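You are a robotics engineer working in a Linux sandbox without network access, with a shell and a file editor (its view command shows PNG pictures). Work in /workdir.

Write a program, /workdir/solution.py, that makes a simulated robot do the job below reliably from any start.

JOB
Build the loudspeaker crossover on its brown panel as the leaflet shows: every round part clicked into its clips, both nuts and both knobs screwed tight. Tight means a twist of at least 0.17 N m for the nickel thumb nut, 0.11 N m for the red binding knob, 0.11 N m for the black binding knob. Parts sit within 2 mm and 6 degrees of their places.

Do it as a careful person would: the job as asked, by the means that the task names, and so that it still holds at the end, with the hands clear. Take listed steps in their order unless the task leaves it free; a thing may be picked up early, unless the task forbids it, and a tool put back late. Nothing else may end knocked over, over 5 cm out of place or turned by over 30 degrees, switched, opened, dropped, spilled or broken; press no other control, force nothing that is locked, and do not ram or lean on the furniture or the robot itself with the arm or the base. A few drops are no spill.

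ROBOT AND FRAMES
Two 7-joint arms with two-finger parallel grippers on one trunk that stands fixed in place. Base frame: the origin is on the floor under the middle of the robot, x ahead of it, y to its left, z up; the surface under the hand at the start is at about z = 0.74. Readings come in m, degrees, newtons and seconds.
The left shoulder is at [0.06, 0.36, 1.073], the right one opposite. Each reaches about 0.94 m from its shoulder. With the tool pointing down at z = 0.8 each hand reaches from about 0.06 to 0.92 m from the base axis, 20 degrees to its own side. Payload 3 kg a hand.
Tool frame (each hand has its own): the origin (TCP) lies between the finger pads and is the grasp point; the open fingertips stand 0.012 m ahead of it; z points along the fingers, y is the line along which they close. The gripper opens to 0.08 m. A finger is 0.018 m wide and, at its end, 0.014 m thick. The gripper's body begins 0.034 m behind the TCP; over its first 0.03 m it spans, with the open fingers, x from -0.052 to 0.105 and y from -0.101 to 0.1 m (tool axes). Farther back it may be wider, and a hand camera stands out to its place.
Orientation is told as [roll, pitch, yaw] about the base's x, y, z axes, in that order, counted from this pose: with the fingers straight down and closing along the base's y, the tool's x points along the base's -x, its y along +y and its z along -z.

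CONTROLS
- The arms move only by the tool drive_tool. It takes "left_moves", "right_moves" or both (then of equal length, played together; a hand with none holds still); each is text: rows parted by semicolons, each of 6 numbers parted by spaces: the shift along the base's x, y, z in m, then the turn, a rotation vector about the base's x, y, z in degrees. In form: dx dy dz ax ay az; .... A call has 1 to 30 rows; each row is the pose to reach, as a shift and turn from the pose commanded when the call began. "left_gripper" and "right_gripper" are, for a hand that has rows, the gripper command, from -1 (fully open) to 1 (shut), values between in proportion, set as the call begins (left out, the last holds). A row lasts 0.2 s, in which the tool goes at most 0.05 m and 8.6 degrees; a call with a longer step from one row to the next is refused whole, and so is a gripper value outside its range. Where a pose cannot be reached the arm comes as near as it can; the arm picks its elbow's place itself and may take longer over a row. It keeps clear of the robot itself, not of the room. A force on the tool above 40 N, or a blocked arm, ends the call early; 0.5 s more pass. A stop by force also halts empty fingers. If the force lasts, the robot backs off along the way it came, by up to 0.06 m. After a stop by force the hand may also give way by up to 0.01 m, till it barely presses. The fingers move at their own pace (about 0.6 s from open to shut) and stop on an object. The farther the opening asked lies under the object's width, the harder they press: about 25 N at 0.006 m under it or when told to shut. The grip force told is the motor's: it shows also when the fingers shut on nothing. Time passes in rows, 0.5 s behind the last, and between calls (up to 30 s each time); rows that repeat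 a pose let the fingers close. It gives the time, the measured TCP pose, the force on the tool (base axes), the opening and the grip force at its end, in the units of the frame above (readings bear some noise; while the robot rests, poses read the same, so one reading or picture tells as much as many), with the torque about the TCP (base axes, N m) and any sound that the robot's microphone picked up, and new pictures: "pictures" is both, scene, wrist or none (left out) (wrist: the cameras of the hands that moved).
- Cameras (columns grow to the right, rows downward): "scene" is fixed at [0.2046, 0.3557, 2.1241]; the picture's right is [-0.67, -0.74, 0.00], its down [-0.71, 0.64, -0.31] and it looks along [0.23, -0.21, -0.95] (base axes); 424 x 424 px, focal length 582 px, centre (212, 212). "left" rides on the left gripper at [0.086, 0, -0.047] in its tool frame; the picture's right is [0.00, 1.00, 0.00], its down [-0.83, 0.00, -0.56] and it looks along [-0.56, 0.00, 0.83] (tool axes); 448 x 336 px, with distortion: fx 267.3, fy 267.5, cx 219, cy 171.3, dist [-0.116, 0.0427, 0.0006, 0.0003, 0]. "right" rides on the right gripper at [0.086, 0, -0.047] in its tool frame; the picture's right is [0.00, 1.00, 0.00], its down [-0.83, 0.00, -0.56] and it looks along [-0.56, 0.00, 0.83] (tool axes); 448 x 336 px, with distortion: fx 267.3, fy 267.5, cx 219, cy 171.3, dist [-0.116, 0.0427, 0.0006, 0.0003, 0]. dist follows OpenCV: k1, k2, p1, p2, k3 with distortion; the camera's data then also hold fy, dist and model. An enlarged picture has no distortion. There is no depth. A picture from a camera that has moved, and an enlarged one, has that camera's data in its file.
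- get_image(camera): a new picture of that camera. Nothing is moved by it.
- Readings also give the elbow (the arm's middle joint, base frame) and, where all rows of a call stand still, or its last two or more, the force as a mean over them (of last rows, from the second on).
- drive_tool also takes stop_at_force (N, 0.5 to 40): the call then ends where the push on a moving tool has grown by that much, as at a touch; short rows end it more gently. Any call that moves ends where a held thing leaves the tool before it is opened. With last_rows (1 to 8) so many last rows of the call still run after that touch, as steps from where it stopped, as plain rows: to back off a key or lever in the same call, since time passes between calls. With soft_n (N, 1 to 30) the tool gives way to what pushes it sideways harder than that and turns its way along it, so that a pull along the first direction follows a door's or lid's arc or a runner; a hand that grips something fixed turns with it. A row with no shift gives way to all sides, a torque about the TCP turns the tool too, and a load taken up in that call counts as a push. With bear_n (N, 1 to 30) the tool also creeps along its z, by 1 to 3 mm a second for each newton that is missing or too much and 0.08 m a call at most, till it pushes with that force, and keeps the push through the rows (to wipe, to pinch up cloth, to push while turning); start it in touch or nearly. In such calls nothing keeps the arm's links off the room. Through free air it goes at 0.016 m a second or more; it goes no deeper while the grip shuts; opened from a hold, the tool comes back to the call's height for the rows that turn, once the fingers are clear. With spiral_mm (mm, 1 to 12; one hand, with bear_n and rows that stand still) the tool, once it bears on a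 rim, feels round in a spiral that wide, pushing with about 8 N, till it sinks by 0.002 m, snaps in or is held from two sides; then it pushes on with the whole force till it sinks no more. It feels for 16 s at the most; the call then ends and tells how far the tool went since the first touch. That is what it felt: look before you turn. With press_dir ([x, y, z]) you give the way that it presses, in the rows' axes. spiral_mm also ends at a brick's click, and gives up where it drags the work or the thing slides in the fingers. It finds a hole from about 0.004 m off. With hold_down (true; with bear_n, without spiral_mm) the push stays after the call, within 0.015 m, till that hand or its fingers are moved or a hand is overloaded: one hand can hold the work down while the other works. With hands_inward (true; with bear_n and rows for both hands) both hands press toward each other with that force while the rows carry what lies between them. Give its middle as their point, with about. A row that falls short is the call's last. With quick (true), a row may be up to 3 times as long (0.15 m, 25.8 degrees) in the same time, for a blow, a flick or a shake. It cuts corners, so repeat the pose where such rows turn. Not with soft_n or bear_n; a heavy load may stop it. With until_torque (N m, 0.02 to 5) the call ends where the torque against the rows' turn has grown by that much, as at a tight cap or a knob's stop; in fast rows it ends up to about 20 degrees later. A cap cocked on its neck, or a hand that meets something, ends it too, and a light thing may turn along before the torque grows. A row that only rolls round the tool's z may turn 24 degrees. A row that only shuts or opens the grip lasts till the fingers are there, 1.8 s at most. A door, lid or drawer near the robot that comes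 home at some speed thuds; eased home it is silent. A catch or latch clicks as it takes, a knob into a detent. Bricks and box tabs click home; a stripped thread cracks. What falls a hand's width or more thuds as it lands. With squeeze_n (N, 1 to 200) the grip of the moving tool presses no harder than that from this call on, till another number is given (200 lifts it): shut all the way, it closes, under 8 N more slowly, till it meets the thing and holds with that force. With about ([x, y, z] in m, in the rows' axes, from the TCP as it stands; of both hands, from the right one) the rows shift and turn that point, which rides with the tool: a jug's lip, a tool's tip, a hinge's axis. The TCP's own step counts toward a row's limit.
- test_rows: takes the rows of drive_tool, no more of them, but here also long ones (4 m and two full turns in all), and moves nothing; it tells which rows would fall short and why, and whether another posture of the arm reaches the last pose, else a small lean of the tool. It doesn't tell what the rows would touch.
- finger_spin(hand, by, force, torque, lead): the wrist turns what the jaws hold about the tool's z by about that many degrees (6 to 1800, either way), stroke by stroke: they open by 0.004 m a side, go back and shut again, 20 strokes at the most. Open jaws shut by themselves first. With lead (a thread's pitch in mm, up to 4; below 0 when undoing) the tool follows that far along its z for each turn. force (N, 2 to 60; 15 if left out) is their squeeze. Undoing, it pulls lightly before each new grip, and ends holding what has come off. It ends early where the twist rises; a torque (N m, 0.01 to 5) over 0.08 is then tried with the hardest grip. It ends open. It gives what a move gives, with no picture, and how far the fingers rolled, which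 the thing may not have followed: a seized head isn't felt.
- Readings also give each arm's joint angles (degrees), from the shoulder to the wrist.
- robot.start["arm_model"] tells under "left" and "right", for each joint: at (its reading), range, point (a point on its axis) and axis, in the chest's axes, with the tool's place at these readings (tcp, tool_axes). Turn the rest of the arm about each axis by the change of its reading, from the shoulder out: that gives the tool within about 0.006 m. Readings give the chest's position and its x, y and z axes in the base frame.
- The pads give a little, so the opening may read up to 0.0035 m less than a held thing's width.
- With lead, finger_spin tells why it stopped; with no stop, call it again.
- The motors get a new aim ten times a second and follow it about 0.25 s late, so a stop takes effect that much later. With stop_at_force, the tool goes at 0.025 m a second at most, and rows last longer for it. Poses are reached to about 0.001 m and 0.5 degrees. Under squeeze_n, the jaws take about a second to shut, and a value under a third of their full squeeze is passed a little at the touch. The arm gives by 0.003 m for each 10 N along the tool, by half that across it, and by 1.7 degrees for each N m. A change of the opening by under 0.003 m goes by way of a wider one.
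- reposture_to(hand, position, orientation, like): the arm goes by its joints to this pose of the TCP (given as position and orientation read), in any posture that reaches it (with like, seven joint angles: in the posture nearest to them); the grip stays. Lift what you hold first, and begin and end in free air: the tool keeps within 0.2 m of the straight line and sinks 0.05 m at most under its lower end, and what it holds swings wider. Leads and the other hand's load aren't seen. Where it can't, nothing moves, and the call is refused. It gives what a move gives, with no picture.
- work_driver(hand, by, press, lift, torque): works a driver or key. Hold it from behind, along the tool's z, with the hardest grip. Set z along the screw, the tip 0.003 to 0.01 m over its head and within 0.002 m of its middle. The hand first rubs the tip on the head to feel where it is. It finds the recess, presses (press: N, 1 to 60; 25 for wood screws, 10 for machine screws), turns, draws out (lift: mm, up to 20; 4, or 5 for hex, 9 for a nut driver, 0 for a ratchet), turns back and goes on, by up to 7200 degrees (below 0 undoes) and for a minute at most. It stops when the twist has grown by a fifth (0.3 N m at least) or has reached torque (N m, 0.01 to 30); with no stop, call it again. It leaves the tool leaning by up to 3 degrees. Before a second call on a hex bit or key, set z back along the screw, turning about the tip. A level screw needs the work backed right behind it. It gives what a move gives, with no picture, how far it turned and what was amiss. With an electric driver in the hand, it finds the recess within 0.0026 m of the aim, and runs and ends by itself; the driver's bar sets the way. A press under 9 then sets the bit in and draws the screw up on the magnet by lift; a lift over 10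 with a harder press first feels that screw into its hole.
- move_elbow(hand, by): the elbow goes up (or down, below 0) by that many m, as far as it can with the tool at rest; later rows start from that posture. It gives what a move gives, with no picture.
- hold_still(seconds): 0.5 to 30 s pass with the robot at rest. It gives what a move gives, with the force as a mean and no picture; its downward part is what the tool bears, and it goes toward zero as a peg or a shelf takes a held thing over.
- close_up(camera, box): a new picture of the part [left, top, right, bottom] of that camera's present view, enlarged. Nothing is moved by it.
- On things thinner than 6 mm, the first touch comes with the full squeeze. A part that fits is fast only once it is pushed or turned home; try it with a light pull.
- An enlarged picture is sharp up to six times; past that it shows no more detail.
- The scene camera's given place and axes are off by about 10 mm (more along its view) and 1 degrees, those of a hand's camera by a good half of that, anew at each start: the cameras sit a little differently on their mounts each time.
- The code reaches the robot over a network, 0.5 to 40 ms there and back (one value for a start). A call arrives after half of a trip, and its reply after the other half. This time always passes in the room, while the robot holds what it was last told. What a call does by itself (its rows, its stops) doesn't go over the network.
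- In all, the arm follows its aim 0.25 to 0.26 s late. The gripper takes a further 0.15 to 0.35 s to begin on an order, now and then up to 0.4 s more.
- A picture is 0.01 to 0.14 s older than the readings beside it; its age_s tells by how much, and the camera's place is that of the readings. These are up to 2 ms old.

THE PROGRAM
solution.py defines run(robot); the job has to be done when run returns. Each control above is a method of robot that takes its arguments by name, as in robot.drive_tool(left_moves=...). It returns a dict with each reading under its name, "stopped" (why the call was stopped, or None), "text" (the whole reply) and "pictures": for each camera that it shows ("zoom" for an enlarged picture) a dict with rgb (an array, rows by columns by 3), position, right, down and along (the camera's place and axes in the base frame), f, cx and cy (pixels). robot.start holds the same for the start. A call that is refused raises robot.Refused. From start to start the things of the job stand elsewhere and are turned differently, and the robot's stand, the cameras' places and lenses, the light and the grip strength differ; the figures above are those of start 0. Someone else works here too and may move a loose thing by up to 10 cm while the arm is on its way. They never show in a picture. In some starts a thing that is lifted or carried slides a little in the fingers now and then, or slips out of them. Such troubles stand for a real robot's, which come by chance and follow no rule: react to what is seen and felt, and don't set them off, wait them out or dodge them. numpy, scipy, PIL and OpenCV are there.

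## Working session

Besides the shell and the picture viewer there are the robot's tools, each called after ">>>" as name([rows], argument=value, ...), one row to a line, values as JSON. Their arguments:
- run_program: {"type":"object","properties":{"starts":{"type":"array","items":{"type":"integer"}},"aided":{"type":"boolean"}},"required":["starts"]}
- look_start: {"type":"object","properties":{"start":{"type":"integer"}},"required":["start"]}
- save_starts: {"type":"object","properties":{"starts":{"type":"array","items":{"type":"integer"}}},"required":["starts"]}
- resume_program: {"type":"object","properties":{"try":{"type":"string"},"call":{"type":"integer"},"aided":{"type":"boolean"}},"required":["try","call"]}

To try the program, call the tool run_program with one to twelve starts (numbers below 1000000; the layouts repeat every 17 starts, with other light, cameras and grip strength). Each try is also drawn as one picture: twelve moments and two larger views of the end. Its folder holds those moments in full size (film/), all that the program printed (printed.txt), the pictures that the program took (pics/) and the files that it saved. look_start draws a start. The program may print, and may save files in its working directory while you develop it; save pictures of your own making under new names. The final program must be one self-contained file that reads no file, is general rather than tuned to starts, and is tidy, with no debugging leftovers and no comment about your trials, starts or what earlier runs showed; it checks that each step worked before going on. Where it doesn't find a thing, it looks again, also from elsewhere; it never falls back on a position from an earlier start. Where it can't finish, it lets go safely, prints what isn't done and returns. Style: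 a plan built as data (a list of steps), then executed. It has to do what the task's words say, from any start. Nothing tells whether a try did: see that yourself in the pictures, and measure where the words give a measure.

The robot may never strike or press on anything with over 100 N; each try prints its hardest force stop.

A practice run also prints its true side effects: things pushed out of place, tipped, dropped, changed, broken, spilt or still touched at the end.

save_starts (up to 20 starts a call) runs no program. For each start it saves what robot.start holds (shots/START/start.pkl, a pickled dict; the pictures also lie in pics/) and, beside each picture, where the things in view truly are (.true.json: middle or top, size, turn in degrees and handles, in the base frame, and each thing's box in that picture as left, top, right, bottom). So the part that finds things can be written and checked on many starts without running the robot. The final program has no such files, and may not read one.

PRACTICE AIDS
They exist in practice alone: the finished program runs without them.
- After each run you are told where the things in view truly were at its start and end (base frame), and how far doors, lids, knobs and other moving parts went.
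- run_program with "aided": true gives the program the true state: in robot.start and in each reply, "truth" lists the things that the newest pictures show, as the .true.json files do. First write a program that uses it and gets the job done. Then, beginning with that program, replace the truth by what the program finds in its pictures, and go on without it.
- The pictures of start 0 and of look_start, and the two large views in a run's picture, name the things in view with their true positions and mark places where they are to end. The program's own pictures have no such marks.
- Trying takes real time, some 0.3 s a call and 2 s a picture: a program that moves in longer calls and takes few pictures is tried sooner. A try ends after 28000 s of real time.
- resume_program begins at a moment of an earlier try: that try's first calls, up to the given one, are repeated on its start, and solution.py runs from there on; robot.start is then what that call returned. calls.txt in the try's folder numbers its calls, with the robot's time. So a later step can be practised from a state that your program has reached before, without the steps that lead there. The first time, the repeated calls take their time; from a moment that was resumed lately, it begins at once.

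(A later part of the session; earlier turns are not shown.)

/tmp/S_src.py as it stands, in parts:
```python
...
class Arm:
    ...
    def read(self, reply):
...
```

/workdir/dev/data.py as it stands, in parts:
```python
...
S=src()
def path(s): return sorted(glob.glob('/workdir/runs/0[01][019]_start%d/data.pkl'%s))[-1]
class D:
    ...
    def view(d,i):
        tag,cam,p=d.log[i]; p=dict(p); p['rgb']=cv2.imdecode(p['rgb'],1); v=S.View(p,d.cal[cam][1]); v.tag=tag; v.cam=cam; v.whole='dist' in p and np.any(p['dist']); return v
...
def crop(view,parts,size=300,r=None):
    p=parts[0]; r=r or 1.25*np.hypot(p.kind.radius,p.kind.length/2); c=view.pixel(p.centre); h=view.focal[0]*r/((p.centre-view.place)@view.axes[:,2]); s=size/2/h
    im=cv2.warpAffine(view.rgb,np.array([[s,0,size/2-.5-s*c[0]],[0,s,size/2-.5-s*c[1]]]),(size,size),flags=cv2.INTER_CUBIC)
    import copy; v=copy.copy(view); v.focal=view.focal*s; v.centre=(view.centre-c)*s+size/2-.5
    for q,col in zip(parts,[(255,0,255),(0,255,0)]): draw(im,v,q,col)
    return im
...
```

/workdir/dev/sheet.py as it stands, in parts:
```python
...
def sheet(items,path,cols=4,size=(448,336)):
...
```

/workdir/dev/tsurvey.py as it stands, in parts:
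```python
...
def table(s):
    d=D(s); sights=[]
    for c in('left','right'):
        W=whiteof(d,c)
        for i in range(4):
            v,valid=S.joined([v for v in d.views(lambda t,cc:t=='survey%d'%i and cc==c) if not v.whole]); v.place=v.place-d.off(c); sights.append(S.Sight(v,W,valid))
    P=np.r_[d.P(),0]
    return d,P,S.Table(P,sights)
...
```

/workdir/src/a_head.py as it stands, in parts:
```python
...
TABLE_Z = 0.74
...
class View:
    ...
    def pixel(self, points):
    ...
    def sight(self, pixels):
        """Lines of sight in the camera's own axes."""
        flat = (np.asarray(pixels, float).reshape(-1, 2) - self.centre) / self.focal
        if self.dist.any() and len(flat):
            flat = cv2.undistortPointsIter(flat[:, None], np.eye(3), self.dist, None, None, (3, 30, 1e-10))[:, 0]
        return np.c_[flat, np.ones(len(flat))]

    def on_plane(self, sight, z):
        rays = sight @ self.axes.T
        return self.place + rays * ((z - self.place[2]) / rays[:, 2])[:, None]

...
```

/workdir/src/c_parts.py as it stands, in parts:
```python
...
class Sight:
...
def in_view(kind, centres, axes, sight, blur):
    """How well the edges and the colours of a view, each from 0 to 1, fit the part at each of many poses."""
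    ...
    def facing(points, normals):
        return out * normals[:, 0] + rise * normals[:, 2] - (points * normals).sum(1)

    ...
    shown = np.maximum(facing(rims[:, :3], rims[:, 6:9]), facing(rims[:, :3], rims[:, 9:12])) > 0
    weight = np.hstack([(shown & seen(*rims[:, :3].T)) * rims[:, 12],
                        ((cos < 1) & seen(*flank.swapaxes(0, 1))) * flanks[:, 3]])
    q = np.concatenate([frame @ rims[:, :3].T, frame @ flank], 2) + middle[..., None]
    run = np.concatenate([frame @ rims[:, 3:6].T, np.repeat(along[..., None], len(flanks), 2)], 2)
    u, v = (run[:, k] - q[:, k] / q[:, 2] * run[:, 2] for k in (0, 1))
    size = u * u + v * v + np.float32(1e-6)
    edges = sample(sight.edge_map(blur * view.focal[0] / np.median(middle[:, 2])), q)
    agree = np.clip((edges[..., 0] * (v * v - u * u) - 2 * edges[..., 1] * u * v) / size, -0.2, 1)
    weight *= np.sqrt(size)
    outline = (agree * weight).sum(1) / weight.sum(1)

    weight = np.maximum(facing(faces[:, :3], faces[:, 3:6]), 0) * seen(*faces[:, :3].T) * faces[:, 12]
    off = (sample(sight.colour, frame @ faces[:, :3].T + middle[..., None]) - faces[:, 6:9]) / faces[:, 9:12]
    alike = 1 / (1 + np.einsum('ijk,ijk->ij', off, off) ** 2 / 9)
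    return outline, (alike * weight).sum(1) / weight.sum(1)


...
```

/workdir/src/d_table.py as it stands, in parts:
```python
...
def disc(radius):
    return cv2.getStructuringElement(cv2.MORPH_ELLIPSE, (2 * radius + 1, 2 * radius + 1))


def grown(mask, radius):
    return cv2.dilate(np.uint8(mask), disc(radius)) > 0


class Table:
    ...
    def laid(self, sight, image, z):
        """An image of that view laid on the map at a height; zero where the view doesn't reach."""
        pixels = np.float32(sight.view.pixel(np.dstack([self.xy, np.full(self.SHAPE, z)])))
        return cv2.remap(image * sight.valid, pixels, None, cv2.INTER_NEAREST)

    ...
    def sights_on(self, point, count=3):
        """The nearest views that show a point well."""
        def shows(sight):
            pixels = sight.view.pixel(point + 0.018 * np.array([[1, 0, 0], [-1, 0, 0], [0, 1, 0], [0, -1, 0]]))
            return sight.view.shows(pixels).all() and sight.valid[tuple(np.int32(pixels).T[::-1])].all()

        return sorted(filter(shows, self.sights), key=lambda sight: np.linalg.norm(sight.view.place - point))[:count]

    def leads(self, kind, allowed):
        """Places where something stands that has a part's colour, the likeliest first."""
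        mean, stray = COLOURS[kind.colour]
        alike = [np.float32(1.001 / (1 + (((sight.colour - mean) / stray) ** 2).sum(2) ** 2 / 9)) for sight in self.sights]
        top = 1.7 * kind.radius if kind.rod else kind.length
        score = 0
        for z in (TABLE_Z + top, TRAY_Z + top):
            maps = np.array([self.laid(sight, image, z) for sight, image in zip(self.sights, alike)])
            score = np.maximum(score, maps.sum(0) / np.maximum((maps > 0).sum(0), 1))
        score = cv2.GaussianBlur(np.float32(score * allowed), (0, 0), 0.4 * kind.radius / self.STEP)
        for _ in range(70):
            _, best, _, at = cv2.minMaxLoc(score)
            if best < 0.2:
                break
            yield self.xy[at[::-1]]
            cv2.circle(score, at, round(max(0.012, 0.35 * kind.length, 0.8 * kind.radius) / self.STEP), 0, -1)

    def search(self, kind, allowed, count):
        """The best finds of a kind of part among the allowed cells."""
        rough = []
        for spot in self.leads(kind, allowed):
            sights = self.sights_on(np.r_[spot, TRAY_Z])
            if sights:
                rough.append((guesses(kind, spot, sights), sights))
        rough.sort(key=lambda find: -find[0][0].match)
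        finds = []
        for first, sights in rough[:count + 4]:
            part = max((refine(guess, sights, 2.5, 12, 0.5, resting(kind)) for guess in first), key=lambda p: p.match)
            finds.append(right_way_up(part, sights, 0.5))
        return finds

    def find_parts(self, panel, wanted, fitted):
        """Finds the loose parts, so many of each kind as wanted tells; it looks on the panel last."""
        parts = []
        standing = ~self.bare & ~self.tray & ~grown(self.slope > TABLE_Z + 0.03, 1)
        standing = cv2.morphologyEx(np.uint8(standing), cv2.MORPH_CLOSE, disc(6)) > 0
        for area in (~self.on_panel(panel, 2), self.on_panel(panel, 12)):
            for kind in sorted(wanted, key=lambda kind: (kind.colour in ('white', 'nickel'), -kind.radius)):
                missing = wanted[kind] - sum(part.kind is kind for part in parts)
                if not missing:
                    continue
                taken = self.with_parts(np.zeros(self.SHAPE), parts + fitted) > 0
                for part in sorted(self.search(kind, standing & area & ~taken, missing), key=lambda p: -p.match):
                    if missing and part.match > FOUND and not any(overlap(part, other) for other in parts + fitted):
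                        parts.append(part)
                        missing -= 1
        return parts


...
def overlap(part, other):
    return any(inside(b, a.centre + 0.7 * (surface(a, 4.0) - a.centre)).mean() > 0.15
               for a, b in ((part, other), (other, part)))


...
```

View /workdir/v/a.png

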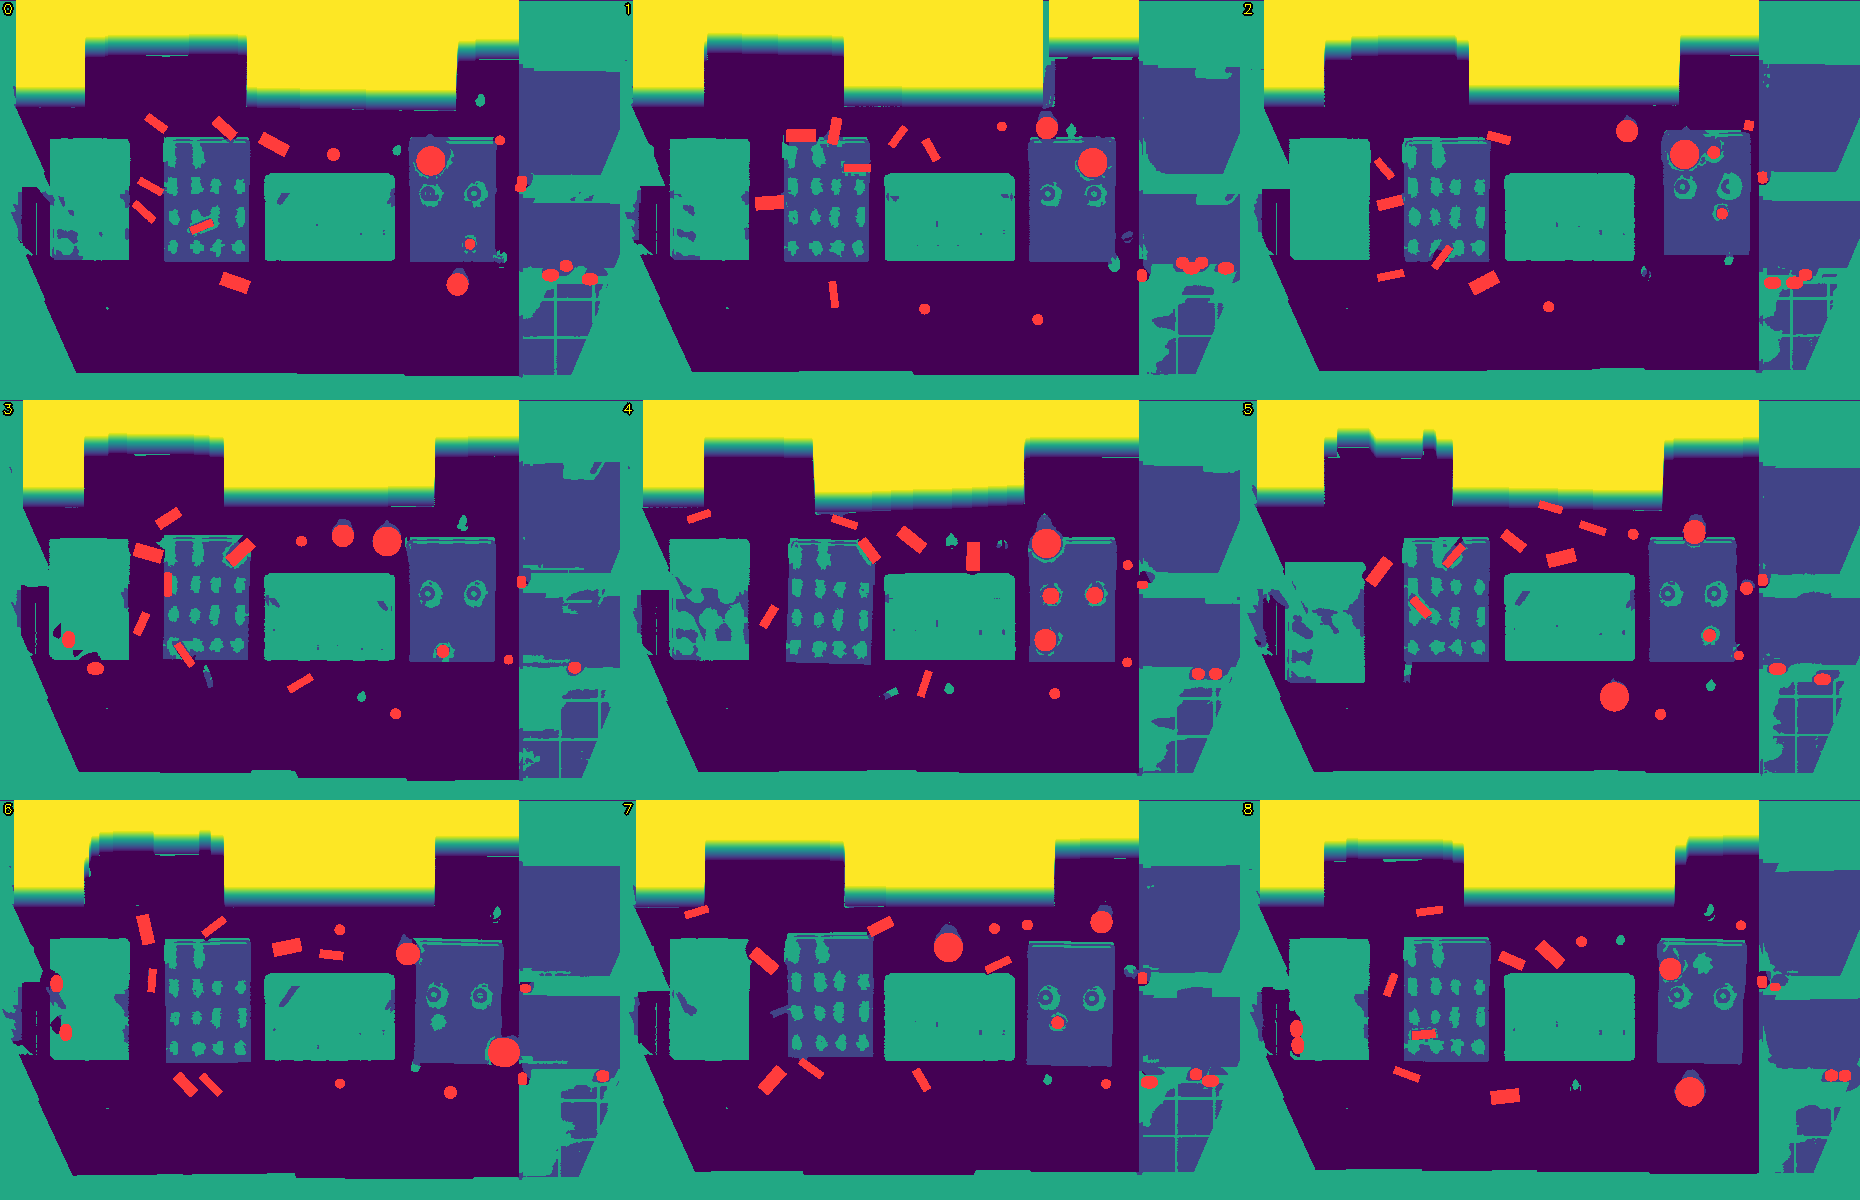

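```bash
cd /workdir && python3 - <<'EOF'
s=open('src/c_parts.py').read()
a=s.index("    agree = np.clip("); b=s.index("    weight = np.maximum(facing(faces")
s=s[:a]+'''    cos, sin = (v * v - u * u) / size, -2 * u * v / size
    agree = np.clip(2 * (edges[..., 0] * cos + edges[..., 1] * sin) - np.hypot(edges[..., 0], edges[..., 1]), 0, 1)
    weight *= np.sqrt(size)

    def all_round(w):
        """A sum of weights that is small where they lie on lines of one direction only."""
        return np.sqrt(np.maximum(w.sum(1) ** 2 - (w * cos).sum(1) ** 2 - (w * sin).sum(1) ** 2, 0))

    outline = all_round(agree * weight) / all_round(weight)

'''+s[b:]
open('src/c_parts.py','w').write(s)
s=open('src/d_table.py').read()
s=s.replace('''        pixels = np.float32(sight.view.pixel(np.dstack([self.xy, np.full(self.SHAPE, z)])))
        return cv2.remap(image * sight.valid, pixels, None, cv2.INTER_NEAREST)''','''        x, y = self.corner
        square = np.float32([[0, 0], [0, 1], [1, 1], [1, 0]]) * 20
        near = sight.view.on_plane(sight.view.sight(sight.view.size / 2), z)[0]
        square += np.float32((near[:2] - self.corner)[::-1] / self.STEP)
        pixels = sight.view.pixel(np.c_[self.corner + square[:, ::-1] * self.STEP, np.full(4, z)])
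        warp = cv2.getPerspectiveTransform(square, np.float32(pixels))
        ahead = (self.xy - sight.view.place[:2]) @ sight.view.axes[:2, 2] > (sight.view.place[2] - z) * sight.view.axes[2, 2]
        return ahead * cv2.warpPerspective(image * sight.valid, warp, self.SHAPE[::-1],
                                           flags=cv2.INTER_NEAREST | cv2.WARP_INVERSE_MAP)'''.replace("        x, y = self.corner\n",""))
s=s.replace('''        alike = [np.float32(1.001 / (1 + (((sight.colour - mean) / stray) ** 2).sum(2) ** 2 / 9)) for sight in self.sights]
''','''        alike = [1 / (1 + cv2.transform(((sight.colour - np.float32(mean)) / np.float32(stray)) ** 2,
                                        np.ones((1, 3))) ** 2 / 9) for sight in self.sights]
''')
s=s.replace('''            if sights:
                rough''','''            if len(sights) > 1:
                rough''')
s=s.replace('''        standing = ~self.bare & ~self.tray & ~grown(self.slope > TABLE_Z + 0.03, 1)
        standing = cv2.morphologyEx(np.uint8(standing), cv2.MORPH_CLOSE, disc(6)) > 0
''','''        top = cv2.fillConvexPoly(np.zeros(self.SHAPE, np.uint8), cv2.convexHull(cv2.findNonZero(np.uint8(
            ~grown(~self.bare, 3)))), 1)
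        standing = grown(~self.bare & ~self.tray, 4) & ~self.bare & grown(top, 8) & (self.slope < TABLE_Z + 0.03)
''')
open('src/d_table.py','w').write(s)
EOF
cat > dev/tsurvey2.py <<'EOF'
import sys,time; sys.path.insert(0,'/workdir/dev')
from tsurvey import *
items=[]; TR=[]; FA=[]
for s in map(int,sys.argv[2:]):
    d,P,T=table(s); t0=time.time()
    log=[]; old=T.search
    def search(kind,allowed,count):
        r=old(kind,allowed,count); log.extend(r); return r
    T.search=search
    parts=T.find_parts(P,{k:k.count for k in S.KINDS},[]); t1=time.time()
    def err(p): return min([np.linalg.norm(p.centre-t['centre'])*1000 for t in d.truth.values() if t['name']==p.kind.name],default=-1)
    bad=[p for p in parts if err(p)>2.5 or p.match<.55]
    fa=sorted([p for p in log if err(p)>25 and not any(S.overlap(p,q) for q in parts)],key=lambda p:-p.match)[:2]
    f=lambda p:'%s %.2f e%.1f'%(p.kind.name[:11],p.match,err(p))
    print(s,len(parts),'t%.0f'%(t1-t0),[k.name for k in S.KINDS if sum(p.kind is k for p in parts)<k.count],'BAD',[f(p) for p in bad],'FALSE',[f(p) for p in fa],flush=True)
    for p in bad+fa[:1]:
        for sg in T.sights_on(p.centre)[:2]: items.append(('%d %s %s'%(s,f(p),np.ravel(S.in_view(p.kind,p.centre[None],p.axis[None],sg,.5)).round(1)),crop(sg.view,[p],230)))
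sheet(items[:40],'v/%s.png'%sys.argv[1],cols=8,size=(230,230))
EOF
(python3 dev/tsurvey2.py b 9 10 11 12 13 14 15 16 > /tmp/b.txt 2>&1 &) ; python3 dev/tsurvey2.py a 0 1 2 3 4 5 6 7 8; cat /tmp/b.txt
```

```text
0 11 t34 ['green power resistor', 'black binding knob', 'clamp disc', 'nickel thumb nut'] BAD ['red binding 0.50 e298.8'] FALSE ['white speak 0.58 e546.8', 'white speak 0.48 e102.0']
1 15 t27 ['clamp disc'] BAD ['nickel thum 0.55 e306.1', 'white speak 0.58 e172.8'] FALSE ['white speak 0.57 e71.7', 'white speak 0.55 e126.1']
2 9 t39 ['green power resistor', 'red tweeter capacitor', 'iron-cored coil', 'black binding knob', 'red binding knob', 'clamp disc', 'nickel thumb nut'] BAD ['blue film c 0.54 e1.1', 'white speak 0.61 e589.1'] FALSE ['white speak 0.57 e223.2', 'white speak 0.54 e459.0']
3 12 t33 ['yellow film capacitor', 'black binding knob', 'clamp disc', 'nickel thumb nut'] BAD ['green power 0.52 e0.6', 'white speak 0.62 e560.8'] FALSE ['white speak 0.58 e462.3', 'white speak 0.58 e380.2']
4 12 t33 ['black binding knob', 'clamp disc', 'nickel thumb nut'] BAD ['red binding 0.50 e559.1', 'green power 0.51 e0.9', 'white speak 0.60 e464.0'] FALSE ['white speak 0.54 e377.9', 'white speak 0.53 e395.6']
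5 11 t42 ['green power resistor', 'iron-cored coil', 'black binding knob', 'clamp disc', 'nickel thumb nut'] BAD ['white speak 0.61 e596.6'] FALSE ['white speak 0.55 e490.6', 'nickel thum 0.49 e192.2']
6 12 t35 ['blue film capacitor', 'black binding knob', 'clamp disc', 'nickel thumb nut'] BAD ['green power 0.53 e0.2', 'nickel thum 0.59 e142.1', 'white speak 0.54 e429.9'] FALSE ['nickel thum 0.47 e237.4', 'nickel thum 0.47 e237.4']
7 11 t38 ['green power resistor', 'iron-cored coil', 'black binding knob', 'clamp disc', 'nickel thumb nut'] BAD ['white speak 0.50 e86.6'] FALSE ['white speak 0.50 e181.4', 'white speak 0.48 e188.0']
8 9 t32 ['blue film capacitor', 'red tweeter capacitor', 'yellow film capacitor', 'black binding knob', 'clamp disc', 'nickel thumb nut'] BAD ['green power 0.53 e0.9', 'green power 0.52 e0.7', 'white speak 0.60 e575.0'] FALSE ['white speak 0.56 e444.6', 'white speak 0.55 e227.6']
9 8 t40 ['white speaker fuse', 'green power resistor', 'iron-cored coil', 'black post collar', 'black binding knob', 'small air coil', 'clamp disc', 'nickel thumb nut'] BAD ['green power 0.50 e0.7'] FALSE ['white speak 0.50 e337.4', 'nickel thum 0.48 e319.1']
10 13 t33 ['red tweeter capacitor', 'black binding knob', 'clamp disc', 'nickel thumb nut'] BAD ['nickel thum 0.53 e317.3', 'white speak 0.56 e7.5'] FALSE ['white speak 0.56 e263.9', 'white speak 0.54 e292.3']
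11 12 t36 ['green power resistor', 'blue film capacitor', 'black binding knob', 'clamp disc', 'nickel thumb nut'] BAD ['green power 0.51 e0.7', 'white speak 0.58 e356.7'] FALSE ['white speak 0.56 e367.6', 'white speak 0.56 e342.1']
12 13 t35 ['black binding knob', 'small air coil', 'clamp disc', 'nickel thumb nut'] BAD ['white speak 0.58 e509.3', 'red post co 0.53 e293.0'] FALSE ['white speak 0.55 e207.8', 'white speak 0.54 e374.4']
13 10 t37 ['green power resistor', 'red tweeter capacitor', 'yellow film capacitor', 'black binding knob', 'clamp disc', 'nickel thumb nut'] BAD ['white speak 0.59 e458.3'] FALSE ['white speak 0.52 e609.3', 'white speak 0.52 e232.5']
14 10 t41 ['green power resistor', 'iron-cored coil', 'yellow film capacitor', 'black binding knob', 'clamp disc', 'nickel thumb nut'] BAD ['white speak 0.59 e560.8'] FALSE ['white speak 0.57 e452.3', 'white speak 0.46 e90.5']
15 13 t32 ['green power resistor', 'black binding knob', 'clamp disc', 'nickel thumb nut'] BAD ['white speak 0.59 e475.5'] FALSE ['white speak 0.57 e385.8', 'white speak 0.56 e404.5']
16 11 t37 ['red tweeter capacitor', 'iron-cored coil', 'black binding knob', 'clamp disc', 'nickel thumb nut'] BAD ['green power 0.51 e1.1', 'white speak 0.56 e186.5'] FALSE ['white speak 0.48 e170.6', 'white speak 0.47 e240.2']
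```

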